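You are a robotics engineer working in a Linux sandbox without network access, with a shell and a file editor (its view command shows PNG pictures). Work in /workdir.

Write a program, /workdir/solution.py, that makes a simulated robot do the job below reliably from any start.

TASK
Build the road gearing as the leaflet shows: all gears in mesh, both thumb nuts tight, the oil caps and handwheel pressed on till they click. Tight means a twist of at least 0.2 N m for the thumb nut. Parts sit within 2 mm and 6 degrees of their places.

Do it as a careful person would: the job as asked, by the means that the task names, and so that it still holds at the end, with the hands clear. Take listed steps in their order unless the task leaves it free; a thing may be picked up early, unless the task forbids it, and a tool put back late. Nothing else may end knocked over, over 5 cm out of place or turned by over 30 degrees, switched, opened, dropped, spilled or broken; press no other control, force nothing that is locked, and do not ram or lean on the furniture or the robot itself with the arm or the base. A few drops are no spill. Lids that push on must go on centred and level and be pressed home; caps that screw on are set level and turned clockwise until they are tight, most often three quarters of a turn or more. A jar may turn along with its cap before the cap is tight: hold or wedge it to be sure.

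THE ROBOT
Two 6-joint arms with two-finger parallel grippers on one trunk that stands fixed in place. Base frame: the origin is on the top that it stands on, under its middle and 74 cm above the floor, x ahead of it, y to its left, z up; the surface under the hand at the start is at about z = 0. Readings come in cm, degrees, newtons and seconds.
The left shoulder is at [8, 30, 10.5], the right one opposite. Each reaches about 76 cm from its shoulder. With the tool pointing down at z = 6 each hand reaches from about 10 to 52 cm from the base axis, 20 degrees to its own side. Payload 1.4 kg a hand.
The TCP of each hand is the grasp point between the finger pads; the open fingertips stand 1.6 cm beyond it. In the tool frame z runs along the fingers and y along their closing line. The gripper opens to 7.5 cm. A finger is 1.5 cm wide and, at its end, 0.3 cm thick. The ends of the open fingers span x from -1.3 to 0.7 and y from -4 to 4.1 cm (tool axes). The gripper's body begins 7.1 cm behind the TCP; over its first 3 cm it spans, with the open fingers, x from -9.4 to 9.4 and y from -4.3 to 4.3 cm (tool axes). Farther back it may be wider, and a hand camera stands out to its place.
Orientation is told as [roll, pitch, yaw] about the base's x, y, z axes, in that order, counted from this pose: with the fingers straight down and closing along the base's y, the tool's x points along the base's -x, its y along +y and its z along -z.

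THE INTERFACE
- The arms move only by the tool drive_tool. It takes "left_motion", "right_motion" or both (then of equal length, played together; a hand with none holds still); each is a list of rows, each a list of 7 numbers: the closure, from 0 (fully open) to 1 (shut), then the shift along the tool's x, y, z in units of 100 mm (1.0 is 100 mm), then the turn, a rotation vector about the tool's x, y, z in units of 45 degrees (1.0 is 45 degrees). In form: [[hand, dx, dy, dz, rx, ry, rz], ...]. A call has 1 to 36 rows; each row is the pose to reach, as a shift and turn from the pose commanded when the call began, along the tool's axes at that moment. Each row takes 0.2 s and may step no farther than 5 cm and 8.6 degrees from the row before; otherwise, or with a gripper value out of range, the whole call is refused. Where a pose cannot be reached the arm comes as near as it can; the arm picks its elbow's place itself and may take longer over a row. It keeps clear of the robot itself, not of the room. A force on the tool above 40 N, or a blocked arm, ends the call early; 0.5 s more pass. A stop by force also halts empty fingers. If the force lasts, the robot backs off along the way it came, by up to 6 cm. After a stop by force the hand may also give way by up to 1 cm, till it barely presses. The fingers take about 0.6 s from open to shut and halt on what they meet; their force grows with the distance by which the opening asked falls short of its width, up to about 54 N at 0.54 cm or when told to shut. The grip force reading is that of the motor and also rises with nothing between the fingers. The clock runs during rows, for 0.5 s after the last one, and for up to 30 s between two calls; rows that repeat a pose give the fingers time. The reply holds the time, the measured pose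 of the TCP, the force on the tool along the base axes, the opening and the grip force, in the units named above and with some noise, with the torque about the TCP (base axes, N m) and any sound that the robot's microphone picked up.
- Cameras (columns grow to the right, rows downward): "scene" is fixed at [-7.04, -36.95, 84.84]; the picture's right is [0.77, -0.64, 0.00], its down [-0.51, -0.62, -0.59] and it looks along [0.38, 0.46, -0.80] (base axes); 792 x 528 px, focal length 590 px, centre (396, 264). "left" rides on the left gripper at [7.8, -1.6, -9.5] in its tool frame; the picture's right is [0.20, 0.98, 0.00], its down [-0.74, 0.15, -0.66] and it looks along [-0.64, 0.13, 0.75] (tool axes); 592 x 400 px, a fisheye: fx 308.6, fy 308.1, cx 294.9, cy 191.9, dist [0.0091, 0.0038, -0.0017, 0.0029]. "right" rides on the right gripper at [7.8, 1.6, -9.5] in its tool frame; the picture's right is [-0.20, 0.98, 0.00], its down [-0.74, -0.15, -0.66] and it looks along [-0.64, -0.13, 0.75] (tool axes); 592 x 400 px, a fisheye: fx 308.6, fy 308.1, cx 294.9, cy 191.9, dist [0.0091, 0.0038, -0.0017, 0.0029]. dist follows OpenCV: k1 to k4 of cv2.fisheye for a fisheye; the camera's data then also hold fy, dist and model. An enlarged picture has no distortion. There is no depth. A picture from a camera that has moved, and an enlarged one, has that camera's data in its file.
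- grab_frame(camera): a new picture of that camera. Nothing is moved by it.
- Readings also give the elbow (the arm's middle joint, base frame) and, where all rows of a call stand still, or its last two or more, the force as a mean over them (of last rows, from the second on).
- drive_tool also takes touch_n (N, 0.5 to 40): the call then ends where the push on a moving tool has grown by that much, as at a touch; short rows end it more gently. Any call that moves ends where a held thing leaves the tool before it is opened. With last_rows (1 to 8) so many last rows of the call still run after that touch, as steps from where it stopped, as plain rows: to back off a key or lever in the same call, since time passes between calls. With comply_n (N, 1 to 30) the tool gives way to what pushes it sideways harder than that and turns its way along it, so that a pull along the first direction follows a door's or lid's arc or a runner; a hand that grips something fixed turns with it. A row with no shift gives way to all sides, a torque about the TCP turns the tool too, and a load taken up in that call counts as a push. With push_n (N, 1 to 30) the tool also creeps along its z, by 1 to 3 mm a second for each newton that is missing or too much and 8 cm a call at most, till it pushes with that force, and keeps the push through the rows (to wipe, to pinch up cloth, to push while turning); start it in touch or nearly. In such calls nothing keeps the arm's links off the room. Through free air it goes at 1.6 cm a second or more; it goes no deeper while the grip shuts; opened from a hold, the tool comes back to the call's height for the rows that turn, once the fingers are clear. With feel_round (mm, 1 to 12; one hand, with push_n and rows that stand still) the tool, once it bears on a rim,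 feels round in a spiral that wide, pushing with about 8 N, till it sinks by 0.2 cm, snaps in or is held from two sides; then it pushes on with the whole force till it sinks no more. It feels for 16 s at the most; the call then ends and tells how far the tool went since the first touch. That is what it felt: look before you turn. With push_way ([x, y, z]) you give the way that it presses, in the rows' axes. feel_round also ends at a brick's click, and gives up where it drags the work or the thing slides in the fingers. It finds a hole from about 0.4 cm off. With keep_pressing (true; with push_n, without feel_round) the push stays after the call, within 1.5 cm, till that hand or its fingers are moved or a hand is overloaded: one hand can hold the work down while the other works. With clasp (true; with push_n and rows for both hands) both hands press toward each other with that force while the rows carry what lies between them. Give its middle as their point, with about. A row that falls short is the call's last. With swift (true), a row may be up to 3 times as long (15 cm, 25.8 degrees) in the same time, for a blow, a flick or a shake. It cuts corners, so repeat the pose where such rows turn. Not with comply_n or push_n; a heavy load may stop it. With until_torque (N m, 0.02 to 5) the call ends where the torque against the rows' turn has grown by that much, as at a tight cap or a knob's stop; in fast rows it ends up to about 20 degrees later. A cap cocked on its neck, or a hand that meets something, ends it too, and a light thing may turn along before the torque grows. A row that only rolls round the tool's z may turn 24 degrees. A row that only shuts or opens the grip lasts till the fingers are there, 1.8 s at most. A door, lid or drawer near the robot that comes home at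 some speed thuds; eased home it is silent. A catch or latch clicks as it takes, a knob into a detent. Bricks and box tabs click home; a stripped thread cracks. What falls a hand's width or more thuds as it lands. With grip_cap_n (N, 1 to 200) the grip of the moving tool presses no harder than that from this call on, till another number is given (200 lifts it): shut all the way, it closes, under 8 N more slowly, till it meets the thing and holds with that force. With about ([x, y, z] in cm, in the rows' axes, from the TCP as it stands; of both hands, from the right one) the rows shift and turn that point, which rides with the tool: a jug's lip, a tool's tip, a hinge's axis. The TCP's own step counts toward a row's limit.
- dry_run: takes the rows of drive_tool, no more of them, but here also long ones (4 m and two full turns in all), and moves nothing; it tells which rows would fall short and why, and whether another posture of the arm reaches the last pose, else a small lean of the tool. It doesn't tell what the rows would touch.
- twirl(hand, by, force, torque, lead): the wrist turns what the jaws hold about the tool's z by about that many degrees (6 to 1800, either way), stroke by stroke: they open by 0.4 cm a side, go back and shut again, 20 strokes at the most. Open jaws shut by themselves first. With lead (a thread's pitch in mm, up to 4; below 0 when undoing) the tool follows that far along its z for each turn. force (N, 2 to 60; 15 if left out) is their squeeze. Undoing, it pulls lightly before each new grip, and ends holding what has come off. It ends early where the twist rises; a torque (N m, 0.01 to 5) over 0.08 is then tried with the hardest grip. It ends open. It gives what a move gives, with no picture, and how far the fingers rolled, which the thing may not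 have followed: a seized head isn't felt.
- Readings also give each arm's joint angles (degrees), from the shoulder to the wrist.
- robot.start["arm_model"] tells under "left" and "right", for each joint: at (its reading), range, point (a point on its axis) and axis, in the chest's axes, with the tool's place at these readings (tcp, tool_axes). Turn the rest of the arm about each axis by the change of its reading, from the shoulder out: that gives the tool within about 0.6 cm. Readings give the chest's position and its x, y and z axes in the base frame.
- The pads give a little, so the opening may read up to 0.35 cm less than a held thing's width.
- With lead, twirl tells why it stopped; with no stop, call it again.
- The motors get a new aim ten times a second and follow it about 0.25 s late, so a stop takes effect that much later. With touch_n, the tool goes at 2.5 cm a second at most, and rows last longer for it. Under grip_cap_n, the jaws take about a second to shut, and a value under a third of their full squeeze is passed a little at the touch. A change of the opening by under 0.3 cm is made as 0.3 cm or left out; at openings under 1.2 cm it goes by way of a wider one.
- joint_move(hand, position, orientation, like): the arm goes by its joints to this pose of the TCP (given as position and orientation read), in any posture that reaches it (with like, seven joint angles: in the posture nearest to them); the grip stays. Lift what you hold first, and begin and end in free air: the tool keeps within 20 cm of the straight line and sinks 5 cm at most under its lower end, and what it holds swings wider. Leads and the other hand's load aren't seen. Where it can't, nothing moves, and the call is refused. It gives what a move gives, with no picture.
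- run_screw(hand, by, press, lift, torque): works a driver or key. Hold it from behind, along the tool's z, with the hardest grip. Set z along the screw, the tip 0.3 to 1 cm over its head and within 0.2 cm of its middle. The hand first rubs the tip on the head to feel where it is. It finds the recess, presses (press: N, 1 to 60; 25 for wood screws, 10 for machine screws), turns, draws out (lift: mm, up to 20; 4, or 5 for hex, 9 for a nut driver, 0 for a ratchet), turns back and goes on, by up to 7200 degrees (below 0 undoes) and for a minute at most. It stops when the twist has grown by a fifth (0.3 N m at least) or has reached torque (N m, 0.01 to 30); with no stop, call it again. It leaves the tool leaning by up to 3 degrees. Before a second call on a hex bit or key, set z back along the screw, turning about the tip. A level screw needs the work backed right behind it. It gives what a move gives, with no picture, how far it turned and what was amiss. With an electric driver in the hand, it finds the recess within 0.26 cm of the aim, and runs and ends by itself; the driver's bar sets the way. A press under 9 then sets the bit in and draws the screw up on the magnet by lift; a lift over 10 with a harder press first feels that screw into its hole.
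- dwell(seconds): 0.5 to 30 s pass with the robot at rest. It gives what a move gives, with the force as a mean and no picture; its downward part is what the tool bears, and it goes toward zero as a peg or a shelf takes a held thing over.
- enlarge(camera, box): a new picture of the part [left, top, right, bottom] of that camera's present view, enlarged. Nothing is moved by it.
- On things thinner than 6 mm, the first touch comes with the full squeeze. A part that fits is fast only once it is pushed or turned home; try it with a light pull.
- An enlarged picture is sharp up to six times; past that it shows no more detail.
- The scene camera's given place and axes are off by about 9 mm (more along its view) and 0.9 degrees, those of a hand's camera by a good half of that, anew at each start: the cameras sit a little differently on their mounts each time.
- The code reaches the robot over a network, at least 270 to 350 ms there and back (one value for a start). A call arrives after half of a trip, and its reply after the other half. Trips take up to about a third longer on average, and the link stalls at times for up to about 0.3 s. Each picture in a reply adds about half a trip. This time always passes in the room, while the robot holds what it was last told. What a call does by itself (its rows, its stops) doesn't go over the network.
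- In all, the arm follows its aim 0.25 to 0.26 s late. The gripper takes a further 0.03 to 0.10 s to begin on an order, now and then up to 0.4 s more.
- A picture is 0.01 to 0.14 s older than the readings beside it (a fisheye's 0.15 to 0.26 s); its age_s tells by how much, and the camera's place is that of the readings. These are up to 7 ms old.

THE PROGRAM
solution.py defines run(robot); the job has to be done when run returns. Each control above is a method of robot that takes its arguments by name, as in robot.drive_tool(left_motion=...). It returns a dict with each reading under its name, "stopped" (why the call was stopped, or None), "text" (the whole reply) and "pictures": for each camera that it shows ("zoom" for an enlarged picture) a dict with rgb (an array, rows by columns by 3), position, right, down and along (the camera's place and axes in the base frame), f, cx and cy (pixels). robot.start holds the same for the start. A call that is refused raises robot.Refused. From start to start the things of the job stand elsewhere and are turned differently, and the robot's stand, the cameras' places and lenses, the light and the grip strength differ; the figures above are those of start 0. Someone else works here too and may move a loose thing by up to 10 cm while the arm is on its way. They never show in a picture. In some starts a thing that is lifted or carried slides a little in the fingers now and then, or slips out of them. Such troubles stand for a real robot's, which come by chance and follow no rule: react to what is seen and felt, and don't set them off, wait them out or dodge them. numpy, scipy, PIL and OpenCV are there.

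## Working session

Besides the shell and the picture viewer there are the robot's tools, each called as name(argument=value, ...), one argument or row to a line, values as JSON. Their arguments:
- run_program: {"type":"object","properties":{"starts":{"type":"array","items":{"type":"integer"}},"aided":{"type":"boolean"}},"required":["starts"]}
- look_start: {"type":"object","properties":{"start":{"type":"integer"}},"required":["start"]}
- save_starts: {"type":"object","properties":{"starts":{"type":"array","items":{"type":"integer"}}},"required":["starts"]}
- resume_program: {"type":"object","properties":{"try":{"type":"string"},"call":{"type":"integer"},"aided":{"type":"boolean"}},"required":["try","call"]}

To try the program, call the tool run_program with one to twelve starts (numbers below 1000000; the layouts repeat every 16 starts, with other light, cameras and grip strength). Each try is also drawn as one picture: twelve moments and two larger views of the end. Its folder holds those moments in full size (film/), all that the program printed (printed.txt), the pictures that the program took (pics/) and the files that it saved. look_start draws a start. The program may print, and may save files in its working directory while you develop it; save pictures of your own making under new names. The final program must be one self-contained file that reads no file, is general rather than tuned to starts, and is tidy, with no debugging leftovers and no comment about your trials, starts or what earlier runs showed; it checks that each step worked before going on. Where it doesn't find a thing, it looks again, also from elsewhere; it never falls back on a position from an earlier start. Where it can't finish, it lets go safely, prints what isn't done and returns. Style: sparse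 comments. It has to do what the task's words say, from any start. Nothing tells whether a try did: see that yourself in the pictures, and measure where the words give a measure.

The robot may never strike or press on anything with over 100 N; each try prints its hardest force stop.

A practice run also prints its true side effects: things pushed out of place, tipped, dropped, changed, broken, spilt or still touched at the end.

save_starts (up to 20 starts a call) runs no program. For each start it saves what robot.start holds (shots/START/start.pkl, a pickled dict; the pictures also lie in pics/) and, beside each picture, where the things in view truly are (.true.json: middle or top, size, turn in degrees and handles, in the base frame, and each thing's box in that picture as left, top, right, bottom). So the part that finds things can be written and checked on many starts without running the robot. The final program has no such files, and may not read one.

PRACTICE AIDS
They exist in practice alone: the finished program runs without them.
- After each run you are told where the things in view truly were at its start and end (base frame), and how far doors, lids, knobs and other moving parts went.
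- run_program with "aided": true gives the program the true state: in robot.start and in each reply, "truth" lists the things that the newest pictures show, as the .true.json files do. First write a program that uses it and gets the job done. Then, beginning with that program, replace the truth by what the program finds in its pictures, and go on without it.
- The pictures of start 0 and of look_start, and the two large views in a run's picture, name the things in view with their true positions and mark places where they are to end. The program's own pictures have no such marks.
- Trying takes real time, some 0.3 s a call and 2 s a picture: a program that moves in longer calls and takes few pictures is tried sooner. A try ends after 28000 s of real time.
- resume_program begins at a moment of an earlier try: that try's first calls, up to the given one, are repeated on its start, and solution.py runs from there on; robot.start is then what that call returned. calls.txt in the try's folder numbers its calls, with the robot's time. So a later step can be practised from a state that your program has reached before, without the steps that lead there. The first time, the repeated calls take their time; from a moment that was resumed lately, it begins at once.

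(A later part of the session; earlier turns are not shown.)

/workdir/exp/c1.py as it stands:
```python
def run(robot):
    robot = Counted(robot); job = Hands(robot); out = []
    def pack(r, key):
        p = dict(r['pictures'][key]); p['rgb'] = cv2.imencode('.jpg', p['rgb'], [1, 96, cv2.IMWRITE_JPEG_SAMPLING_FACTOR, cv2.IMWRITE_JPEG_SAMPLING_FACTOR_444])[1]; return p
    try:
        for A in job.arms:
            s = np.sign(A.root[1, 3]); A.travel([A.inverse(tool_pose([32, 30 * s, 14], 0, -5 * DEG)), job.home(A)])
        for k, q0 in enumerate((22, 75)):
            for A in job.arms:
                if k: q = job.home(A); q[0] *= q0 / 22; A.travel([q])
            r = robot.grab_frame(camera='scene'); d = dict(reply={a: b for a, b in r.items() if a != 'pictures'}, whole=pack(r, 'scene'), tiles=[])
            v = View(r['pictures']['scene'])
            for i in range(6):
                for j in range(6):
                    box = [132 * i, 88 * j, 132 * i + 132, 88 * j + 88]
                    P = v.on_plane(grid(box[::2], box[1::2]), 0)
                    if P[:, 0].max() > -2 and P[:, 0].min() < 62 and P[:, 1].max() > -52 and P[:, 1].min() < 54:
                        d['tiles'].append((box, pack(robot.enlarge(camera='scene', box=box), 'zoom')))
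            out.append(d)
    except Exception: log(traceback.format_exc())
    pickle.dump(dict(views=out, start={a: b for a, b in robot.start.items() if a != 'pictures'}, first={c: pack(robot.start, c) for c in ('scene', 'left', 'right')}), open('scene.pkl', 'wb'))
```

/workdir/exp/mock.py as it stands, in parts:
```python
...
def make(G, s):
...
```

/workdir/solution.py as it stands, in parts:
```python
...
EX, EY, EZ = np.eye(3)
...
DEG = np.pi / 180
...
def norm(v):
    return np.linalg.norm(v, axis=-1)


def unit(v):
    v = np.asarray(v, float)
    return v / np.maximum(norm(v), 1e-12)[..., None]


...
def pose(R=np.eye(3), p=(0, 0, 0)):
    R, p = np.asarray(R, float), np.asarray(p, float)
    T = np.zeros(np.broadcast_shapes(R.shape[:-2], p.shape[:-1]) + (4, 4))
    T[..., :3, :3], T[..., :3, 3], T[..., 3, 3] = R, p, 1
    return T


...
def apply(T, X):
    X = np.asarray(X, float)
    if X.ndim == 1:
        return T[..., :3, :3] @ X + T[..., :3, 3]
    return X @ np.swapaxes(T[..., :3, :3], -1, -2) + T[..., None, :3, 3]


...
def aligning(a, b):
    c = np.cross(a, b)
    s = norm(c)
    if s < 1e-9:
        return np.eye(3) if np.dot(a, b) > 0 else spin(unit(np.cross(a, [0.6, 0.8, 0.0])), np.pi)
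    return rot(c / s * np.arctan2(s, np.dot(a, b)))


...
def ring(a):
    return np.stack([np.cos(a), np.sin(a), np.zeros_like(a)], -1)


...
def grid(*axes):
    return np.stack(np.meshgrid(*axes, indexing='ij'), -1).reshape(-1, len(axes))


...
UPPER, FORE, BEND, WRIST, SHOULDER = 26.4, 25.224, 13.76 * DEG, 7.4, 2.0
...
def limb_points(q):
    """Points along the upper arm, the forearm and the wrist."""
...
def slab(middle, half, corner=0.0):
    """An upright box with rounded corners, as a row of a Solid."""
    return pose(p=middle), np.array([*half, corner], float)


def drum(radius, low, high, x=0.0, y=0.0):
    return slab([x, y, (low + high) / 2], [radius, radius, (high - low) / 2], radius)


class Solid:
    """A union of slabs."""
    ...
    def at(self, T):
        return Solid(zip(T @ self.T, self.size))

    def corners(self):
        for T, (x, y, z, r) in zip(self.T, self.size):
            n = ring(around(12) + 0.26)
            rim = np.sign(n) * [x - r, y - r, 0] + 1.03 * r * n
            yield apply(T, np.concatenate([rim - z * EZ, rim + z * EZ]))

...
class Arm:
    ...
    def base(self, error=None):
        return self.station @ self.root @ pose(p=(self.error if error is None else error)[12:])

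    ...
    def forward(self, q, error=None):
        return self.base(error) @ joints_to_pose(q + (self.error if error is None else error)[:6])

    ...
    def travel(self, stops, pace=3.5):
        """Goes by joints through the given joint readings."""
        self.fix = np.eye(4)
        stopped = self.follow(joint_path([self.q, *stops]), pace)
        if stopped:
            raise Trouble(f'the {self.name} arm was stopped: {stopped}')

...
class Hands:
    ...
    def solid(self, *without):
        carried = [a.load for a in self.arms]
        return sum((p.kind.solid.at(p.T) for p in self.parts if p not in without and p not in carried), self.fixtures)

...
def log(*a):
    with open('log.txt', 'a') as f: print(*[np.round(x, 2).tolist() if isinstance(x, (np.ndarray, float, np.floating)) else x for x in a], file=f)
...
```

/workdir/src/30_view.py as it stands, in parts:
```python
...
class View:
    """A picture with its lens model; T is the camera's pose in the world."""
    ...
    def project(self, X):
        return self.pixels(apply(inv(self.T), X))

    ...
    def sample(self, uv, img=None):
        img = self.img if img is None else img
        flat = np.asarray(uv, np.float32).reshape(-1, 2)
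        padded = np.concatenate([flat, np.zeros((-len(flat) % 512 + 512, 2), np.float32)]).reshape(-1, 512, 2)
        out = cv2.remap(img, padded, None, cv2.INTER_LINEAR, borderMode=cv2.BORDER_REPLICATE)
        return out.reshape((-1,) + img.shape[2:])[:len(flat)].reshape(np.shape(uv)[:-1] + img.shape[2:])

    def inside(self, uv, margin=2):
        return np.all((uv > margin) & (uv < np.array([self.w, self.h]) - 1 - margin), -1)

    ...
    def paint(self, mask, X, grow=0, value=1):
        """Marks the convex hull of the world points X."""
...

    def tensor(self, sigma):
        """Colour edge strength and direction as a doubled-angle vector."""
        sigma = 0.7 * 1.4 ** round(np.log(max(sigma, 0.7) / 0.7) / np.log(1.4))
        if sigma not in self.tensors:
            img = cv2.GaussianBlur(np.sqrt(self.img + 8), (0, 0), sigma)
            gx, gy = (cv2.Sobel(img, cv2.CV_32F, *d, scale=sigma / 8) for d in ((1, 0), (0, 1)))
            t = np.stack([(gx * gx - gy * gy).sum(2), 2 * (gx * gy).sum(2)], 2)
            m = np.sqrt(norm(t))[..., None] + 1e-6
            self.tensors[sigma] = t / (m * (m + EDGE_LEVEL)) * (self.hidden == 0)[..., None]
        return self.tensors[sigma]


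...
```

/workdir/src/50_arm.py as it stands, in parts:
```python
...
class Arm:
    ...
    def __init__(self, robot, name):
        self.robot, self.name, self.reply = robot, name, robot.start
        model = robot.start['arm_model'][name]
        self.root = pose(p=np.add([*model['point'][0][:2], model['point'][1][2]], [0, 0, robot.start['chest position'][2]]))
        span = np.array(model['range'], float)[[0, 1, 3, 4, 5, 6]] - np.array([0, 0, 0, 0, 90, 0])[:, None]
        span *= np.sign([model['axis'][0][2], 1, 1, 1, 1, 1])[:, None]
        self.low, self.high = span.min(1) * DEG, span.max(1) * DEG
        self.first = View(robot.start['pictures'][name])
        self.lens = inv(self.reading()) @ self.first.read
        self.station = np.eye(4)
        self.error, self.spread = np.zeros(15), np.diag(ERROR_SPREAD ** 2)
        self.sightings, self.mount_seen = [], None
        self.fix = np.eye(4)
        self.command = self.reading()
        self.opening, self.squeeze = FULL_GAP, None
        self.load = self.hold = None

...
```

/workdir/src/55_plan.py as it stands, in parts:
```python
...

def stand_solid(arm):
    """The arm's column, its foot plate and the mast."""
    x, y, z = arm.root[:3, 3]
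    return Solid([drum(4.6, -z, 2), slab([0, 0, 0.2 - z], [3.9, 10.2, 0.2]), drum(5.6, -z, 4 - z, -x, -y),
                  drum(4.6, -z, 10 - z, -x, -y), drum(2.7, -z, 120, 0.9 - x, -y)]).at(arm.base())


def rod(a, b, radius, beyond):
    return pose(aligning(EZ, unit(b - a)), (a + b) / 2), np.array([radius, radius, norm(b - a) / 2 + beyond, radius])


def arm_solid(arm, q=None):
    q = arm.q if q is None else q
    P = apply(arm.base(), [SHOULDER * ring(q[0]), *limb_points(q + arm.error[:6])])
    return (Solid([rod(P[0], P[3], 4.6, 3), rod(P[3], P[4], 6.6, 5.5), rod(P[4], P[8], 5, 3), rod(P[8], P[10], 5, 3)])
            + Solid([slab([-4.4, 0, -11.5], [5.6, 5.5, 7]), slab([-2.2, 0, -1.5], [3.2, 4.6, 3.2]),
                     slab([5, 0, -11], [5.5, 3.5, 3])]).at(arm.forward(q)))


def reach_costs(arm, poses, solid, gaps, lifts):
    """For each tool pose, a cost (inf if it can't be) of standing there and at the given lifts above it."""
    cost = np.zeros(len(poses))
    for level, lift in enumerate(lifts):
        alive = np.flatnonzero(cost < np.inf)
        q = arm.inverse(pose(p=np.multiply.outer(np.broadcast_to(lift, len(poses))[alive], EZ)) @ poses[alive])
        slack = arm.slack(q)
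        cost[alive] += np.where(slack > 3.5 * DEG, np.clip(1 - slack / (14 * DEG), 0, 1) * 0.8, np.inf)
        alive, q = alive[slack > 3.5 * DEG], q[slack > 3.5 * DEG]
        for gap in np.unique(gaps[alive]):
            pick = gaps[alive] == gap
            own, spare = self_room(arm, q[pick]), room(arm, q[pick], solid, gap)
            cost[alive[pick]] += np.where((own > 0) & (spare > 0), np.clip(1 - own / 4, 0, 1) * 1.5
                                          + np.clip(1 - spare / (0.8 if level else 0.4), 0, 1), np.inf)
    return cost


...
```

View /workdir/v/a.png

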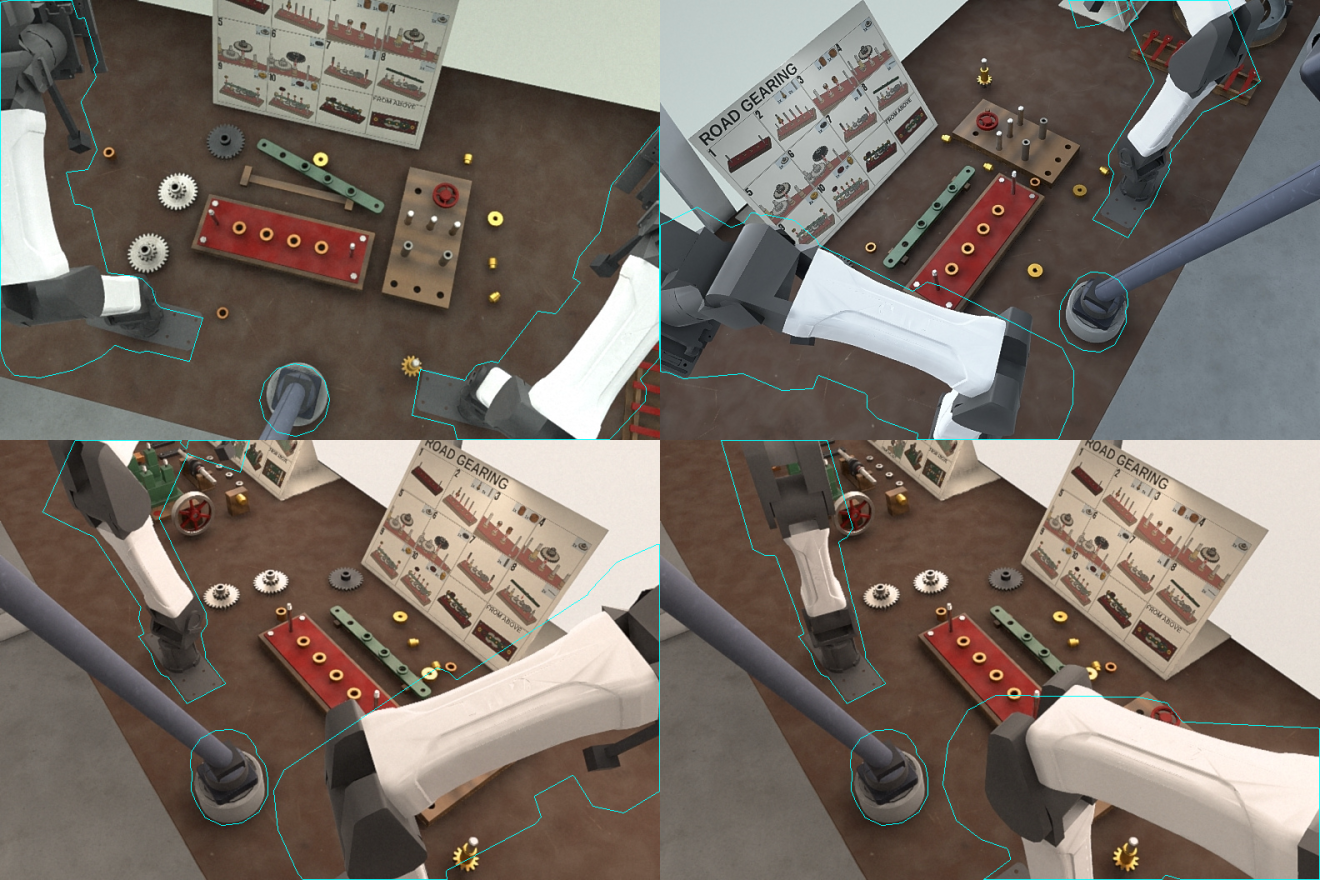

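```bash
cd /workdir && python3 - <<'E'
s=open('/workdir/src/55_plan.py').read()
a=s.index("def stand_solid(arm):"); b=s.index("def reach_costs")
s=s[:a]+'''def stand_solid(arm):
    """The arm's column, its foot plate and the mast."""
    x, y, z = arm.root[:3, 3]
    mast = [drum(r, low - z, high - z, -x, -y) for r, low, high in ((5.4, 0, 4), (4.6, 4, 10), (3, 10, 35), (3, 35, 55), (3, 55, 110))]
    return Solid([drum(4.6, -z, 2), slab([0, 0, 0.2 - z], [3.9, 10.2, 0.2]), *mast]).at(arm.base())


def rod(a, b, radius, beyond):
    return pose(aligning(EZ, unit(b - a)), (a + b) / 2), np.array([radius, radius, norm(b - a) / 2 + beyond, radius])


def arm_solid(arm, q=None):
    q = arm.q if q is None else q
    true = q + arm.error[:6]
    limbs, bend = limb_points(true), true[1] + true[2]
    crook = limbs[2] + 6 * (np.sin(bend) * EZ - np.cos(bend) * ring(true[0]))
    shoulder, elbow, crook, wrist, hand = apply(arm.base(), [SHOULDER * ring(true[0]), limbs[2], crook, limbs[7], limbs[9]])
    return (Solid([rod(shoulder, elbow, 4.6, 3), rod(elbow, crook, 5.8, 3.8), rod(crook, wrist, 5, 3.5), rod(wrist, hand, 5, 3)])
            + Solid([slab([-4.4, 0, -11.5], [5.6, 5.5, 7]), slab([-2.2, 0, -1.5], [3.2, 4.6, 3.2]),
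                     slab([5, 0, -11], [5.5, 3.5, 3])]).at(arm.forward(q)))


'''+s[b:]
open('/workdir/src/55_plan.py','w').write(s)
s=open('/workdir/src/30_view.py').read()
s=s.replace("    def tensor(self, sigma):",'''    def cover(self, solid, grow=0):
        """The mask of the pixels that a solid covers."""
        mask = np.zeros((self.h, self.w), np.uint8)
        for X in solid.corners():
            self.paint(mask, X, grow)
        return mask

    def tensor(self, sigma):''')
open('/workdir/src/30_view.py','w').write(s)
s=open('/workdir/exp/c1.py').read()
a=s.index("        for k, q0 in"); b=s.index("            r = robot.grab_frame")
s=s[:a]+'''        v = View(robot.start['pictures']['scene']); P = grid(np.arange(2, 58, 2.), np.arange(-46, 50, 2.), [1.]); uv = v.project(P); Q = []
        for A in job.arms:
            opts = [np.array([np.sign(A.root[1, 3]) * a, *b, 0, 0]) * DEG for b in ((-12, 78, 62), (12, 45, 75), (35, 14, 80)) for a in (22, 60, 95, 125)]
            hid = [v.sample(uv, v.cover(arm_solid(A, q)))[v.inside(uv)].mean() + 0.004 * k / 4 for k, q in enumerate(opts)]
            q = opts[int(np.argmin(hid))]; log(A.name, np.array(hid), q / DEG); A.travel([q]); Q.append(A.q)
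        for k in range(1):
'''+s[b:]
s=s.replace("d = dict(reply=","d = dict(Q=Q, reply=")
open('/workdir/exp/c1.py','w').write(s)
E
./mk exp/c1.py; cat > exp/t0.py <<'E'
import sys,os; from mock import make
os.makedirs('/tmp/mk',exist_ok=True); os.chdir('/tmp/mk')
G=globals(); exec(compile(open('/workdir/solution.py').read(),'/workdir/solution.py','exec'),G)
for s in map(int,sys.argv[1:]):
    open('log.txt','w').close(); run(make(G,s)); os.system("cat log.txt")
E
timeout 200 ./py exp/t0.py 1 4 7
```

```text
left [0.05, 0.05, 0.07, 0.08, 0.06, 0.05, 0.05, 0.04, 0.07, 0.05, 0.05, 0.04] [125.0, 35.0, 14.0, 80.0, 0.0, 0.0]
Traceback (most recent call last):
  File "/workdir/solution.py", line 1350, in run
    q = opts[int(np.argmin(hid))]; log(A.name, np.array(hid), q / DEG); A.travel([q]); Q.append(A.q)
                                                                        ~~~~~~~~^^^^^
  File "/workdir/solution.py", line 912, in travel
    stopped = self.follow(joint_path([self.q, *stops]), pace)
  File "/workdir/solution.py", line 906, in follow
    self.command = self.command @ twist(0.45 * untwist(inv(self.command) @ felt))
                                               ~~~~~~~^^^^^^^^^^^^^^^^^^^^^^^^^^
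  File "/workdir/solution.py", line 77, in untwist
    return np.concatenate([T[..., :3, 3], rotvec(T[..., :3, :3])], -1)
                                          ~~~~~~^^^^^^^^^^^^^^^^
  File "/workdir/solution.py", line 49, in rotvec
    return Rotation.from_matrix(R).as_rotvec()
           ~~~~~~~~~~~~~~~~~~~~^^^
  File "scipy/spatial/transform/_rotation.pyx", line 1159, in scipy.spatial.transform._rotation.Rotation.from_matrix
numpy.linalg.LinAlgError: SVD did not converge

left [0.3, 0.28, 0.18, 0.16, 0.23, 0.17, 0.09, 0.08, 0.18, 0.08, 0.02, 0.02] [125.0, 35.0, 14.0, 80.0, 0.0, 0.0]
Traceback (most recent call last):
  File "/workdir/solution.py", line 1350, in run
    q = opts[int(np.argmin(hid))]; log(A.name, np.array(hid), q / DEG); A.travel([q]); Q.append(A.q)
                                                                        ~~~~~~~~^^^^^
  File "/workdir/solution.py", line 912, in travel
    stopped = self.follow(joint_path([self.q, *stops]), pace)
  File "/workdir/solution.py", line 906, in follow
    self.command = self.command @ twist(0.45 * untwist(inv(self.command) @ felt))
                                               ~~~~~~~^^^^^^^^^^^^^^^^^^^^^^^^^^
  File "/workdir/solution.py", line 77, in untwist
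    return np.concatenate([T[..., :3, 3], rotvec(T[..., :3, :3])], -1)
                                          ~~~~~~^^^^^^^^^^^^^^^^
  File "/workdir/solution.py", line 49, in rotvec
    return Rotation.from_matrix(R).as_rotvec()
           ~~~~~~~~~~~~~~~~~~~~^^^
  File "scipy/spatial/transform/_rotation.pyx", line 1159, in scipy.spatial.transform._rotation.Rotation.from_matrix
numpy.linalg.LinAlgError: SVD did not converge

left [0.04, 0.03, 0.04, 0.04, 0.04, 0.04, 0.04, 0.04, 0.05, 0.04, 0.04, 0.04] [60.0, -12.0, 78.0, 62.0, 0.0, 0.0]
right [0.36, 0.41, 0.39, 0.29, 0.24, 0.24, 0.18, 0.14, 0.18, 0.1, 0.03, 0.01] [-125.0, 35.0, 14.0, 80.0, 0.0, 0.0]
Traceback (most recent call last):
  File "/workdir/solution.py", line 1350, in run
    q = opts[int(np.argmin(hid))]; log(A.name, np.array(hid), q / DEG); A.travel([q]); Q.append(A.q)
                                                                        ~~~~~~~~^^^^^
  File "/workdir/solution.py", line 912, in travel
    stopped = self.follow(joint_path([self.q, *stops]), pace)
  File "/workdir/solution.py", line 906, in follow
    self.command = self.command @ twist(0.45 * untwist(inv(self.command) @ felt))
                                               ~~~~~~~^^^^^^^^^^^^^^^^^^^^^^^^^^
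  File "/workdir/solution.py", line 77, in untwist
    return np.concatenate([T[..., :3, 3], rotvec(T[..., :3, :3])], -1)
                                          ~~~~~~^^^^^^^^^^^^^^^^
  File "/workdir/solution.py", line 49, in rotvec
    return Rotation.from_matrix(R).as_rotvec()
           ~~~~~~~~~~~~~~~~~~~~^^^
  File "scipy/spatial/transform/_rotation.pyx", line 1159, in scipy.spatial.transform._rotation.Rotation.from_matrix
numpy.linalg.LinAlgError: SVD did not converge
numpy/linalg/_linalg.py:2431: RuntimeWarning: invalid value encountered in det
  r = _umath_linalg.det(a, signature=signature)
```

```bash
cd /workdir && sed -i "s/(35, 14, 80)) for a in (22, 60, 95, 125)\]/(34, 36, 45)) for a in (22, 60, 90, 115)]/; s/(12, 45, 75)/(12, 52, 65)/; s/0.004 \* k \/ 4/0.003 * k/" exp/c1.py && sed -i "s/^        self.first = View(robot.start\['pictures'\]\[name\])/        self.low[2] = max(self.low[2], BEND + 8 * DEG)\n&/" src/50_arm.py && ./mk exp/c1.py && timeout 200 ./py exp/t0.py 1 4 7 0
```

```text
left [0.05, 0.05, 0.07, 0.08, 0.07, 0.06, 0.06, 0.06, 0.09, 0.07, 0.07, 0.07] [22.0, -12.0, 78.0, 62.0, 0.0, 0.0]
right [0.06, 0.06, 0.08, 0.09, 0.08, 0.06, 0.06, 0.05, 0.09, 0.07, 0.06, 0.06] [-115.0, 12.0, 52.0, 65.0, 0.0, 0.0]
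left [0.3, 0.28, 0.2, 0.16, 0.23, 0.17, 0.1, 0.09, 0.19, 0.09, 0.04, 0.04] [115.0, 34.0, 36.0, 45.0, 0.0, 0.0]
right [0.03, 0.03, 0.04, 0.04, 0.05, 0.04, 0.05, 0.05, 0.06, 0.06, 0.06, 0.06] [-22.0, -12.0, 78.0, 62.0, 0.0, 0.0]
left [0.04, 0.04, 0.04, 0.04, 0.05, 0.05, 0.05, 0.05, 0.06, 0.06, 0.06, 0.06] [22.0, -12.0, 78.0, 62.0, 0.0, 0.0]
right [0.36, 0.41, 0.4, 0.33, 0.24, 0.25, 0.2, 0.16, 0.18, 0.11, 0.05, 0.03] [-115.0, 34.0, 36.0, 45.0, 0.0, 0.0]
left [0.04, 0.04, 0.04, 0.04, 0.05, 0.05, 0.05, 0.06, 0.07, 0.06, 0.06, 0.07] [22.0, -12.0, 78.0, 62.0, 0.0, 0.0]
right [0.28, 0.26, 0.2, 0.17, 0.22, 0.14, 0.09, 0.08, 0.18, 0.06, 0.03, 0.03] [-90.0, 34.0, 36.0, 45.0, 0.0, 0.0]
```

run_program(
  starts=[0,1,2,3,4,5,6,7,10,11,14,15],
  aided=true,
)

```text
start 0: the program ran to its end; ended at 26 s after 28 calls; force stops 0; side effects: none; picture: runs/016_start0/film.png
truly, at the start (base frame, cm): stub axle middle [34.5, -11.8, 3.7], turned -90.0 degrees; stub axle middle [34.5, -16.0, 3.7], turned -90.0 degrees; stub axle middle [34.5, -20.2, 3.7], turned -90.0 degrees; pinion shaft middle [55.7, -19.8, 4.1], turned 64.0 degrees; short spacer middle [32.8, -2.9, 0.5], turned 36.0 degrees; tall spacer middle [40.0, 39.3, 1.0], turned -167.0 degrees; double gear middle [22.1, 37.8, 1.6], turned 169.0 degrees; double gear middle [33.8, 31.3, 1.6], turned -95.0 degrees; final drive gear middle [44.0, 24.8, 1.1], turned -85.0 degrees; bearing bridge middle [36.5, 9.4, 1.9], turned -90.0 degrees; pillar middle [28.5, -12.5, 4.6], turned -90.0 degrees; pillar middle [28.5, -19.5, 4.6], turned -90.0 degrees; thumb nut middle [45.6, 12.7, 0.7], turned 88.0 degrees; thumb nut middle [42.0, 2.5, 0.7], turned -104.0 degrees; oil cap middle [16.7, -10.7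, 0.9], turned -137.0 degrees; oil cap middle [12.7, -21.2, 0.9], turned 28.0 degrees
truly, at the end (base frame, cm): stub axle middle [34.5, -11.8, 3.7], turned -90.0 degrees; stub axle middle [34.5, -16.0, 3.7], turned -90.0 degrees; stub axle middle [34.5, -20.2, 3.7], turned -90.0 degrees; pinion shaft middle [55.7, -19.8, 4.1], turned 64.0 degrees; short spacer middle [32.8, -2.9, 0.5], turned 36.0 degrees; tall spacer middle [40.0, 39.3, 1.0], turned -167.0 degrees; double gear middle [22.1, 37.8, 1.6], turned 169.0 degrees; double gear middle [33.8, 31.3, 1.6], turned -95.0 degrees; final drive gear middle [44.0, 24.8, 1.1], turned -85.0 degrees; bearing bridge middle [36.5, 9.4, 1.9], turned -90.0 degrees; pillar middle [28.5, -12.5, 4.6], turned -90.0 degrees; pillar middle [28.5, -19.5, 4.6], turned -90.0 degrees; thumb nut middle [45.6, 12.7, 0.7], turned 88.0 degrees; thumb nut middle [42.0, 2.5, 0.7], turned -104.0 degrees; oil cap middle [16.7, -10.7, 0.9], turned -137.0 degrees; oil cap middle [12.7, -21.2, 0.9], turned 28.0 degrees

start 1: the program ran to its end; ended at 30 s after 37 calls; force stops 0; side effects: none; picture: runs/016_start1/film.png
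truly, at the start (base frame, cm): stub axle middle [34.5, -11.8, 3.7], turned -90.0 degrees; stub axle middle [34.5, -16.0, 3.7], turned -90.0 degrees; stub axle middle [34.5, -20.2, 3.7], turned -90.0 degrees; pinion shaft middle [9.2, -17.7, 4.1], turned 61.0 degrees; short spacer middle [10.3, 16.6, 0.5], turned 14.0 degrees; tall spacer middle [34.5, 46.7, 1.0], turned 71.0 degrees; double gear middle [30.4, 31.7, 1.6], turned -109.0 degrees; double gear middle [17.6, 33.1, 1.6], turned 12.0 degrees; final drive gear middle [42.7, 26.0, 1.1], turned -103.0 degrees; bearing bridge middle [39.9, 6.4, 1.5], turned -108.0 degrees; pillar middle [28.5, -12.5, 4.6], turned -90.0 degrees; pillar middle [28.5, -19.5, 4.6], turned -90.0 degrees; thumb nut middle [43.1, 7.0, 0.7], turned -92.0 degrees; thumb nut middle [39.4, -27.6, 0.7], turned 155.0 degrees; oil cap middle [24.7, -29.8, 0.9], turned -40.0 degrees; oil cap middle [30.9, -28.5, 0.9], turned -169.0 degrees
truly, at the end (base frame, cm): stub axle middle [34.5, -11.8, 3.7], turned -90.0 degrees; stub axle middle [34.5, -16.0, 3.7], turned -90.0 degrees; stub axle middle [34.5, -20.2, 3.7], turned -90.0 degrees; pinion shaft middle [9.2, -17.7, 4.1], turned 61.0 degrees; short spacer middle [10.3, 16.6, 0.5], turned 14.0 degrees; tall spacer middle [34.5, 46.7, 1.0], turned 71.0 degrees; double gear middle [30.4, 31.7, 1.6], turned -109.0 degrees; double gear middle [17.6, 33.1, 1.6], turned 12.0 degrees; final drive gear middle [42.7, 26.0, 1.1], turned -103.0 degrees; bearing bridge middle [39.9, 6.4, 1.5], turned -108.0 degrees; pillar middle [28.5, -12.5, 4.6], turned -90.0 degrees; pillar middle [28.5, -19.5, 4.6], turned -90.0 degrees; thumb nut middle [43.1, 7.0, 0.7], turned -92.0 degrees; thumb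 nut middle [39.4, -27.6, 0.7], turned 155.0 degrees; oil cap middle [24.7, -29.8, 0.9], turned -40.0 degrees; oil cap middle [30.9, -28.5, 0.9], turned -169.0 degrees

start 2: the program ran to its end; ended at 27 s after 32 calls; force stops 0; side effects: none; picture: runs/016_start2/film.png
truly, at the start (base frame, cm): stub axle middle [34.5, -11.8, 3.7], turned -90.0 degrees; stub axle middle [34.5, -16.0, 3.7], turned -90.0 degrees; stub axle middle [34.5, -20.2, 3.7], turned -90.0 degrees; pinion shaft middle [24.5, -27.8, 4.1], turned -153.0 degrees; short spacer middle [43.7, 9.4, 0.5], turned -33.0 degrees; tall spacer middle [44.9, 21.2, 1.0], turned 1.0 degrees; double gear middle [20.4, 38.0, 1.6], turned 101.0 degrees; double gear middle [30.7, 48.0, 1.6], turned 86.0 degrees; final drive gear middle [33.0, 32.1, 1.1], turned -102.0 degrees; bearing bridge middle [36.5, 9.4, 1.9], turned -90.0 degrees; pillar middle [28.5, -12.5, 4.6], turned -90.0 degrees; pillar middle [28.5, -19.5, 4.6], turned -90.0 degrees; thumb nut middle [13.1, 7.4, 0.7], turned -59.0 degrees; thumb nut middle [4.4, 8.0, 0.7], turned 102.0 degrees; oil cap middle [34.4, -28.8, 0.9], turned 65.0 degrees; oil cap middle [49.6, -14.2, 0.9], turned 4.0 degrees
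truly, at the end (base frame, cm): stub axle middle [34.5, -11.8, 3.7], turned -90.0 degrees; stub axle middle [34.5, -16.0, 3.7], turned -90.0 degrees; stub axle middle [34.5, -20.2, 3.7], turned -90.0 degrees; pinion shaft middle [24.5, -27.8, 4.1], turned -153.0 degrees; short spacer middle [43.7, 9.4, 0.5], turned -33.0 degrees; tall spacer middle [44.9, 21.2, 1.0], turned 1.0 degrees; double gear middle [20.4, 38.0, 1.6], turned 101.0 degrees; double gear middle [30.7, 48.0, 1.6], turned 86.0 degrees; final drive gear middle [33.0, 32.1, 1.1], turned -102.0 degrees; bearing bridge middle [36.5, 9.4, 1.9], turned -90.0 degrees; pillar middle [28.5, -12.5, 4.6], turned -90.0 degrees; pillar middle [28.5, -19.5, 4.6], turned -90.0 degrees; thumb nut middle [13.1, 7.4, 0.7], turned -59.0 degrees; thumb nut middle [4.4, 8.0, 0.7], turned 102.0 degrees; oil cap middle [34.4, -28.8, 0.9], turned 65.0 degrees; oil cap middle [49.6, -14.2, 0.9], turned 4.0 degrees

start 3: the program ran to its end; ended at 29 s after 34 calls; force stops 0; side effects: none; picture: runs/016_start3/film.png
truly, at the start (base frame, cm): stub axle middle [34.5, -11.8, 3.7], turned -90.0 degrees; stub axle middle [34.5, -16.0, 3.7], turned -90.0 degrees; stub axle middle [34.5, -20.2, 3.7], turned -90.0 degrees; pinion shaft middle [43.9, 9.8, 4.1], turned 146.0 degrees; short spacer middle [8.8, 11.2, 0.5], turned 35.0 degrees; tall spacer middle [24.3, 30.1, 1.0], turned 127.0 degrees; double gear middle [14.5, 39.1, 1.6], turned 175.0 degrees; double gear middle [41.4, 34.1, 1.6], turned -156.0 degrees; final drive gear middle [15.8, 21.0, 1.1], turned -41.0 degrees; bearing bridge middle [36.5, 9.4, 1.9], turned -90.0 degrees; pillar middle [28.5, -12.5, 4.6], turned -90.0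 degrees; pillar middle [28.5, -19.5, 4.6], turned -90.0 degrees; thumb nut middle [49.7, -20.5, 0.7], turned 109.0 degrees; thumb nut middle [12.0, -1.6, 0.7], turned 132.0 degrees; oil cap middle [46.5, -2.4, 0.9], turned 166.0 degrees; oil cap middle [34.7, -28.8, 0.9], turned 101.0 degrees
truly, at the end (base frame, cm): stub axle middle [34.5, -11.8, 3.7], turned -90.0 degrees; stub axle middle [34.5, -16.0, 3.7], turned -90.0 degrees; stub axle middle [34.5, -20.2, 3.7], turned -90.0 degrees; pinion shaft middle [43.9, 9.8, 4.1], turned 146.0 degrees; short spacer middle [8.8, 11.2, 0.5], turned 35.0 degrees; tall spacer middle [24.3, 30.1, 1.0], turned 127.0 degrees; double gear middle [14.5, 39.1, 1.6], turned 175.0 degrees; double gear middle [41.4, 34.1, 1.6], turned -156.0 degrees; final drive gear middle [15.8, 21.0, 1.1], turned -41.0 degrees; bearing bridge middle [36.5, 9.4, 1.9], turned -90.0 degrees; pillar middle [28.5, -12.5, 4.6], turned -90.0 degrees; pillar middle [28.5, -19.5, 4.6], turned -90.0 degrees; thumb nut middle [49.7, -20.5, 0.7], turned 109.0 degrees; thumb nut middle [12.0, -1.6, 0.7], turned 132.0 degrees; oil cap middle [46.5, -2.4, 0.9], turned 166.0 degrees; oil cap middle [34.7, -28.8, 0.9], turned 101.0 degrees

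start 4: the program ran to its end; ended at 27 s after 30 calls; force stops 0; side effects: none; picture: runs/016_start4/film.png
truly, at the start (base frame, cm): stub axle middle [34.5, -21.8, 3.7], turned -90.0 degrees; stub axle middle [34.5, -26.0, 3.7], turned -90.0 degrees; stub axle middle [34.5, -30.2, 3.7], turned -90.0 degrees; pinion shaft middle [48.5, -37.0, 4.1], turned 177.0 degrees; short spacer middle [42.1, 11.5, 0.5], turned 158.0 degrees; tall spacer middle [23.6, -18.5, 1.0], turned -4.0 degrees; double gear middle [11.8, 16.5, 1.6], turned 51.0 degrees; double gear middle [33.7, 22.7, 1.6], turned 109.0 degrees; final drive gear middle [44.4, 19.5, 1.1], turned -100.0 degrees; bearing bridge middle [36.5, -0.6, 1.9], turned -90.0 degrees; pillar middle [28.5, -22.5, 4.6], turned -90.0 degrees; pillar middle [28.5, -29.5, 4.6], turned -90.0 degrees; thumb nut middle [13.2, -1.5, 0.7], turned -68.0 degrees; thumb nut middle [15.1, -22.1, 0.7], turned -16.0 degrees; oil cap middle [34.0, -17.1, 0.9], turned 3.0 degrees; oil cap middle [13.3, -29.6, 0.9], turned -10.0 degrees
truly, at the end (base frame, cm): stub axle middle [34.5, -21.8, 3.7], turned -90.0 degrees; stub axle middle [34.5, -26.0, 3.7], turned -90.0 degrees; stub axle middle [34.5, -30.2, 3.7], turned -90.0 degrees; pinion shaft middle [48.5, -37.0, 4.1], turned 177.0 degrees; short spacer middle [42.1, 11.5, 0.5], turned 158.0 degrees; tall spacer middle [23.6, -18.5, 1.0], turned -4.0 degrees; double gear middle [11.8, 16.5, 1.6], turned 51.0 degrees; double gear middle [33.7, 22.7, 1.6], turned 109.0 degrees; final drive gear middle [44.4, 19.5, 1.1], turned -100.0 degrees; bearing bridge middle [36.5, -0.6, 1.9], turned -90.0 degrees; pillar middle [28.5, -22.5, 4.6], turned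 -90.0 degrees; pillar middle [28.5, -29.5, 4.6], turned -90.0 degrees; thumb nut middle [13.2, -1.5, 0.7], turned -68.0 degrees; thumb nut middle [15.1, -22.1, 0.7], turned -16.0 degrees; oil cap middle [34.0, -17.1, 0.9], turned 3.0 degrees; oil cap middle [13.3, -29.6, 0.9], turned -10.0 degrees

start 5: the program ran to its end; ended at 26 s after 25 calls; force stops 0; side effects: none; picture: runs/016_start5/film.png
truly, at the start (base frame, cm): stub axle middle [34.5, -16.8, 3.7], turned -90.0 degrees; stub axle middle [34.5, -21.0, 3.7], turned -90.0 degrees; stub axle middle [34.5, -25.2, 3.7], turned -90.0 degrees; pinion shaft middle [22.7, -32.9, 4.1], turned 169.0 degrees; short spacer middle [44.9, -8.4, 0.5], turned 18.0 degrees; tall spacer middle [21.9, 25.6, 1.0], turned 52.0 degrees; double gear middle [30.5, 29.3, 1.6], turned 104.0 degrees; double gear middle [43.9, 14.5, 1.6], turned -77.0 degrees; final drive gear middle [46.3, 31.9, 1.1], turned 24.0 degrees; bearing bridge middle [36.5, 4.4, 1.9], turned -90.0 degrees; pillar middle [28.5, -17.5, 4.6], turned -90.0 degrees; pillar middle [28.5, -24.5, 4.6], turned -90.0 degrees; thumb nut middle [43.4, -39.2, 0.7], turned 67.0 degrees; thumb nut middle [5.3, -10.5, 0.7], turned 90.0 degrees; oil cap middle [18.4, 11.1, 0.9], turned -3.0 degrees; oil cap middle [15.8, -13.0, 0.9], turned 92.0 degrees
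truly, at the end (base frame, cm): stub axle middle [34.5, -16.8, 3.7], turned -90.0 degrees; stub axle middle [34.5, -21.0, 3.7], turned -90.0 degrees; stub axle middle [34.5, -25.2, 3.7], turned -90.0 degrees; pinion shaft middle [22.7, -32.9, 4.1], turned 169.0 degrees; short spacer middle [44.9, -8.4, 0.5], turned 18.0 degrees; tall spacer middle [21.9, 25.6, 1.0], turned 52.0 degrees; double gear middle [30.5, 29.3, 1.6], turned 104.0 degrees; double gear middle [43.9, 14.5, 1.6], turned -77.0 degrees; final drive gear middle [46.3, 31.9, 1.1], turned 24.0 degrees; bearing bridge middle [36.5, 4.4, 1.9], turned -90.0 degrees; pillar middle [28.5, -17.5, 4.6], turned -90.0 degrees; pillar middle [28.5, -24.5, 4.6], turned -90.0 degrees; thumb nut middle [43.4, -39.2, 0.7], turned 67.0 degrees; thumb nut middle [5.3, -10.5, 0.7], turned 90.0 degrees; oil cap middle [18.4, 11.1, 0.9], turned -3.0 degrees; oil cap middle [15.8, -13.0, 0.9], turned 92.0 degrees

start 6: the program ran to its end; ended at 26 s after 28 calls; force stops 0; side effects: none; picture: runs/016_start6/film.png
truly, at the start (base frame, cm): stub axle middle [34.5, -21.8, 3.7], turned -90.0 degrees; stub axle middle [34.5, -26.0, 3.7], turned -90.0 degrees; stub axle middle [34.5, -30.2, 3.7], turned -90.0 degrees; pinion shaft middle [11.6, -14.7, 1.3], turned 71.0 degrees; short spacer middle [43.5, 4.1, 0.5], turned -10.0 degrees; tall spacer middle [15.7, -10.2, 1.0], turned -113.0 degrees; double gear middle [20.1, 29.1, 1.6], turned 71.0 degrees; double gear middle [30.8, 33.4, 1.6], turned -10.0 degrees; final drive gear middle [42.4, 24.6, 1.1], turned -100.0 degrees; bearing bridge middle [34.5, 4.3, 1.6], turned 81.0 degrees; pillar middle [28.5, -22.5, 4.6], turned -90.0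 degrees; pillar middle [28.5, -29.5, 4.6], turned -90.0 degrees; thumb nut middle [7.1, 7.0, 0.7], turned 60.0 degrees; thumb nut middle [45.9, -6.0, 0.7], turned -87.0 degrees; oil cap middle [34.9, -17.5, 0.9], turned -152.0 degrees; oil cap middle [53.5, -24.6, 0.9], turned -14.0 degrees
truly, at the end (base frame, cm): stub axle middle [34.5, -21.8, 3.7], turned -90.0 degrees; stub axle middle [34.5, -26.0, 3.7], turned -90.0 degrees; stub axle middle [34.5, -30.2, 3.7], turned -90.0 degrees; pinion shaft middle [11.6, -14.7, 1.3], turned 71.0 degrees; short spacer middle [43.5, 4.1, 0.5], turned -10.0 degrees; tall spacer middle [15.7, -10.2, 1.0], turned -113.0 degrees; double gear middle [20.1, 29.1, 1.6], turned 71.0 degrees; double gear middle [30.8, 33.4, 1.6], turned -10.0 degrees; final drive gear middle [42.4, 24.6, 1.1], turned -100.0 degrees; bearing bridge middle [34.5, 4.3, 1.6], turned 81.0 degrees; pillar middle [28.5, -22.5, 4.6], turned -90.0 degrees; pillar middle [28.5, -29.5, 4.6], turned -90.0 degrees; thumb nut middle [7.1, 7.0, 0.7], turned 60.0 degrees; thumb nut middle [45.9, -6.0, 0.7], turned -87.0 degrees; oil cap middle [34.9, -17.5, 0.9], turned -152.0 degrees; oil cap middle [53.5, -24.6, 0.9], turned -14.0 degrees

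start 7: the program ran to its end; ended at 30 s after 30 calls; force stops 0; side effects: none; picture: runs/016_start7/film.png
truly, at the start (base frame, cm): stub axle middle [34.5, -11.8, 3.7], turned -90.0 degrees; stub axle middle [34.5, -16.0, 3.7], turned -90.0 degrees; stub axle middle [34.5, -20.2, 3.7], turned -90.0 degrees; pinion shaft middle [20.7, -29.1, 4.1], turned 114.0 degrees; short spacer middle [45.1, -1.6, 0.5], turned -45.0 degrees; tall spacer middle [27.4, 28.4, 1.0], turned 154.0 degrees; double gear middle [20.5, 40.9, 1.6], turned -89.0 degrees; double gear middle [31.3, 38.7, 1.6], turned -123.0 degrees; final drive gear middle [44.9, 30.2, 1.1], turned -80.0 degrees; bearing bridge middle [36.5, 9.4, 1.9], turned -90.0 degrees; pillar middle [28.5, -12.5, 4.6], turned -90.0 degrees; pillar middle [28.5, -19.5, 4.6], turned -90.0 degrees; thumb nut middle [46.1, 13.8, 0.7], turned 121.0 degrees; thumb nut middle [40.5, -0.7, 0.7], turned 80.0 degrees; oil cap middle [43.6, 7.2, 0.9], turned -26.0 degrees; oil cap middle [42.9, 0.0, 0.8], turned -24.0 degrees
truly, at the end (base frame, cm): stub axle middle [34.5, -11.8, 3.7], turned -90.0 degrees; stub axle middle [34.5, -16.0, 3.7], turned -90.0 degrees; stub axle middle [34.5, -20.2, 3.7], turned -90.0 degrees; pinion shaft middle [20.7, -29.1, 4.1], turned 114.0 degrees; short spacer middle [45.1, -1.6, 0.5], turned -45.0 degrees; tall spacer middle [27.4, 28.4, 1.0], turned 154.0 degrees; double gear middle [20.5, 40.9, 1.6], turned -89.0 degrees; double gear middle [31.3, 38.7, 1.6], turned -123.0 degrees; final drive gear middle [44.9, 30.2, 1.1], turned -80.0 degrees; bearing bridge middle [36.5, 9.4, 1.9], turned -90.0 degrees; pillar middle [28.5, -12.5, 4.6], turned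 -90.0 degrees; pillar middle [28.5, -19.5, 4.6], turned -90.0 degrees; thumb nut middle [46.1, 13.8, 0.7], turned 121.0 degrees; thumb nut middle [40.5, -0.7, 0.7], turned 80.0 degrees; oil cap middle [43.6, 7.2, 0.9], turned -26.0 degrees; oil cap middle [42.9, 0.0, 0.8], turned -24.0 degrees

start 10: the program ran to its end; ended at 24 s after 22 calls; force stops 0; side effects: none; picture: runs/016_start10/film.png
truly, at the start (base frame, cm): stub axle middle [34.5, -11.8, 3.7], turned -90.0 degrees; stub axle middle [34.5, -16.0, 3.7], turned -90.0 degrees; stub axle middle [34.5, -20.2, 3.7], turned -90.0 degrees; pinion shaft middle [11.3, 5.8, 4.1], turned -82.0 degrees; short spacer middle [42.9, 7.8, 0.5], turned 126.0 degrees; tall spacer middle [38.4, -8.1, 1.0], turned -52.0 degrees; double gear middle [34.3, 37.8, 1.6], turned 131.0 degrees; double gear middle [10.2, 15.2, 1.6], turned 111.0 degrees; final drive gear middle [44.2, 26.1, 1.1], turned -83.0 degrees; bearing bridge middle [44.9, 6.1, 1.2], turned -96.0 degrees; pillar middle [28.5, -12.5, 4.6], turned -90.0 degrees; pillar middle [28.5, -19.5, 4.6], turned -90.0 degrees; thumb nut middle [54.2, -17.7, 0.7], turned -78.0 degrees; oil cap middle [34.1, -7.0, 0.9], turned -79.0 degrees; oil cap middle [28.7, -8.4, 0.9], turned 164.0 degrees; handwheel middle [40.1, -18.2, 2.9], turned -105.0 degrees
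truly, at the end (base frame, cm): stub axle middle [34.5, -11.8, 3.7], turned -90.0 degrees; stub axle middle [34.5, -16.0, 3.7], turned -90.0 degrees; stub axle middle [34.5, -20.2, 3.7], turned -90.0 degrees; pinion shaft middle [11.3, 5.8, 4.1], turned -82.0 degrees; short spacer middle [42.9, 7.8, 0.5], turned 126.0 degrees; tall spacer middle [38.4, -8.1, 1.0], turned -52.0 degrees; double gear middle [34.3, 37.8, 1.6], turned 131.0 degrees; final drive gear middle [44.2, 26.1, 1.1], turned -83.0 degrees; bearing bridge middle [44.9, 6.1, 1.2], turned -96.0 degrees; pillar middle [28.5, -12.5, 4.6], turned -90.0 degrees; pillar middle [28.5, -19.5, 4.6], turned -90.0 degrees; thumb nut middle [17.0, -3.3, 0.7], turned -110.0 degrees; thumb nut middle [54.2, -17.7, 0.7], turned -78.0 degrees; oil cap middle [13.2, -17.4, 0.9], turned 102.0 degrees; oil cap middle [34.1, -7.0, 0.9], turned -79.0 degrees; oil cap middle [28.7, -8.4, 0.9], turned 164.0 degrees

start 11: the program ran to its end; ended at 27 s after 29 calls; force stops 0; side effects: none; picture: runs/016_start11/film.png
truly, at the start (base frame, cm): stub axle middle [34.5, -21.8, 3.7], turned -90.0 degrees; stub axle middle [34.5, -26.0, 3.7], turned -90.0 degrees; stub axle middle [34.5, -30.2, 3.7], turned -90.0 degrees; pinion shaft middle [6.9, -9.7, 1.4], turned -165.0 degrees; short spacer middle [36.3, 19.2, 0.5], turned 66.0 degrees; tall spacer middle [41.0, 7.4, 1.0], turned -87.0 degrees; double gear middle [4.6, 12.9, 1.6], turned -138.0 degrees; double gear middle [42.1, 30.9, 1.6], turned 50.0 degrees; final drive gear middle [11.1, -4.8, 1.1], turned 121.0 degrees; bearing bridge middle [34.6, -3.4, 1.5], turned 96.0 degrees; pillar middle [28.5, -22.5, 4.6], turned -90.0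 degrees; pillar middle [28.5, -29.5, 4.6], turned -90.0 degrees; thumb nut middle [15.7, -19.3, 0.7], turned 106.0 degrees; thumb nut middle [9.8, -13.5, 0.7], turned 106.0 degrees; oil cap middle [14.0, -32.7, 0.9], turned 132.0 degrees; oil cap middle [47.9, -23.7, 0.9], turned -91.0 degrees
truly, at the end (base frame, cm): stub axle middle [34.5, -21.8, 3.7], turned -90.0 degrees; stub axle middle [34.5, -26.0, 3.7], turned -90.0 degrees; stub axle middle [34.5, -30.2, 3.7], turned -90.0 degrees; pinion shaft middle [6.9, -9.7, 1.4], turned -165.0 degrees; short spacer middle [36.3, 19.2, 0.5], turned 66.0 degrees; tall spacer middle [41.0, 7.4, 1.0], turned -87.0 degrees; double gear middle [4.6, 12.9, 1.6], turned -138.0 degrees; double gear middle [42.1, 30.9, 1.6], turned 50.0 degrees; final drive gear middle [11.1, -4.8, 1.1], turned 121.0 degrees; bearing bridge middle [34.6, -3.4, 1.5], turned 96.0 degrees; pillar middle [28.5, -22.5, 4.6], turned -90.0 degrees; pillar middle [28.5, -29.5, 4.6], turned -90.0 degrees; thumb nut middle [15.7, -19.3, 0.7], turned 106.0 degrees; thumb nut middle [9.8, -13.5, 0.7], turned 106.0 degrees; oil cap middle [14.0, -32.7, 0.9], turned 132.0 degrees; oil cap middle [47.9, -23.7, 0.9], turned -91.0 degrees

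start 14: the program ran to its end; ended at 26 s after 28 calls; force stops 0; side effects: none; picture: runs/016_start14/film.png
truly, at the start (base frame, cm): stub axle middle [34.5, -21.8, 3.7], turned -90.0 degrees; stub axle middle [34.5, -26.0, 3.7], turned -90.0 degrees; stub axle middle [34.5, -30.2, 3.7], turned -90.0 degrees; pinion shaft middle [11.9, -3.2, 1.3], turned 76.0 degrees; short spacer middle [28.9, -18.7, 0.5], turned -123.0 degrees; tall spacer middle [43.4, -16.2, 1.0], turned -41.0 degrees; double gear middle [24.0, 25.0, 1.6], turned 39.0 degrees; double gear middle [14.5, 8.3, 1.6], turned 19.0 degrees; final drive gear middle [43.9, 9.6, 1.1], turned -92.0 degrees; bearing bridge middle [36.5, -0.6, 1.9], turned -90.0 degrees; pillar middle [28.5, -22.5, 4.6], turned -90.0 degrees; pillar middle [28.5, -29.5, 4.6], turned -90.0 degrees; thumb nut middle [43.7, 25.8, 0.7], turned 177.0 degrees; thumb nut middle [57.0, -24.7, 0.7], turned 164.0 degrees; oil cap middle [30.4, -37.6, 0.9], turned 157.0 degrees; oil cap middle [18.4, -32.3, 0.9], turned 13.0 degrees
truly, at the end (base frame, cm): stub axle middle [34.5, -21.8, 3.7], turned -90.0 degrees; stub axle middle [34.5, -26.0, 3.7], turned -90.0 degrees; stub axle middle [34.5, -30.2, 3.7], turned -90.0 degrees; pinion shaft middle [11.9, -3.2, 1.3], turned 76.0 degrees; short spacer middle [28.9, -18.7, 0.5], turned -123.0 degrees; tall spacer middle [43.4, -16.2, 1.0], turned -41.0 degrees; double gear middle [24.0, 25.0, 1.6], turned 39.0 degrees; double gear middle [14.5, 8.3, 1.6], turned 19.0 degrees; final drive gear middle [43.9, 9.6, 1.1], turned -92.0 degrees; bearing bridge middle [36.5, -0.6, 1.9], turned -90.0 degrees; pillar middle [28.5, -22.5, 4.6], turned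 -90.0 degrees; pillar middle [28.5, -29.5, 4.6], turned -90.0 degrees; thumb nut middle [43.7, 25.8, 0.7], turned 177.0 degrees; thumb nut middle [57.0, -24.7, 0.7], turned 164.0 degrees; oil cap middle [30.4, -37.6, 0.9], turned 157.0 degrees; oil cap middle [18.4, -32.3, 0.9], turned 13.0 degrees

start 15: the program ran to its end; ended at 31 s after 31 calls; force stops 0; side effects: none; picture: runs/016_start15/film.png
truly, at the start (base frame, cm): stub axle middle [34.5, -21.8, 3.7], turned -90.0 degrees; stub axle middle [34.5, -26.0, 3.7], turned -90.0 degrees; stub axle middle [34.5, -30.2, 3.7], turned -90.0 degrees; pinion shaft middle [30.6, -19.8, 3.0], turned -44.0 degrees; short spacer middle [42.4, 17.5, 0.5], turned 134.0 degrees; tall spacer middle [43.8, 2.7, 1.0], turned -146.0 degrees; double gear middle [2.5, 10.9, 1.6], turned 85.0 degrees; double gear middle [32.7, 24.5, 1.6], turned 157.0 degrees; final drive gear middle [43.5, 32.9, 1.1], turned 3.0 degrees; bearing bridge middle [33.6, 1.9, 1.4], turned 96.0 degrees; pillar middle [28.5, -22.5, 4.6], turned -90.0 degrees; pillar middle [28.5, -29.5, 4.6], turned -90.0 degrees; thumb nut middle [44.6, -12.1, 0.7], turned 76.0 degrees; thumb nut middle [4.3, -15.9, 0.7], turned 92.0 degrees; oil cap middle [16.3, -6.1, 0.9], turned 63.0 degrees; oil cap middle [13.9, -9.7, 0.9], turned -167.0 degrees
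truly, at the end (base frame, cm): stub axle middle [34.5, -21.8, 3.7], turned -90.0 degrees; stub axle middle [34.5, -26.0, 3.7], turned -90.0 degrees; stub axle middle [34.5, -30.2, 3.7], turned -90.0 degrees; pinion shaft middle [30.6, -19.8, 3.0], turned -44.0 degrees; short spacer middle [42.4, 17.5, 0.5], turned 134.0 degrees; tall spacer middle [43.8, 2.7, 1.0], turned -146.0 degrees; double gear middle [2.5, 10.9, 1.6], turned 85.0 degrees; double gear middle [32.7, 24.5, 1.6], turned 157.0 degrees; final drive gear middle [43.5, 32.9, 1.1], turned 3.0 degrees; bearing bridge middle [33.6, 1.9, 1.4], turned 96.0 degrees; pillar middle [28.5, -22.5, 4.6], turned -90.0 degrees; pillar middle [28.5, -29.5, 4.6], turned -90.0 degrees; thumb nut middle [44.6, -12.1, 0.7], turned 76.0 degrees; thumb nut middle [4.3, -15.9, 0.7], turned 92.0 degrees; oil cap middle [16.3, -6.1, 0.9], turned 63.0 degrees; oil cap middle [13.9, -9.7, 0.9], turned -167.0 degrees
```

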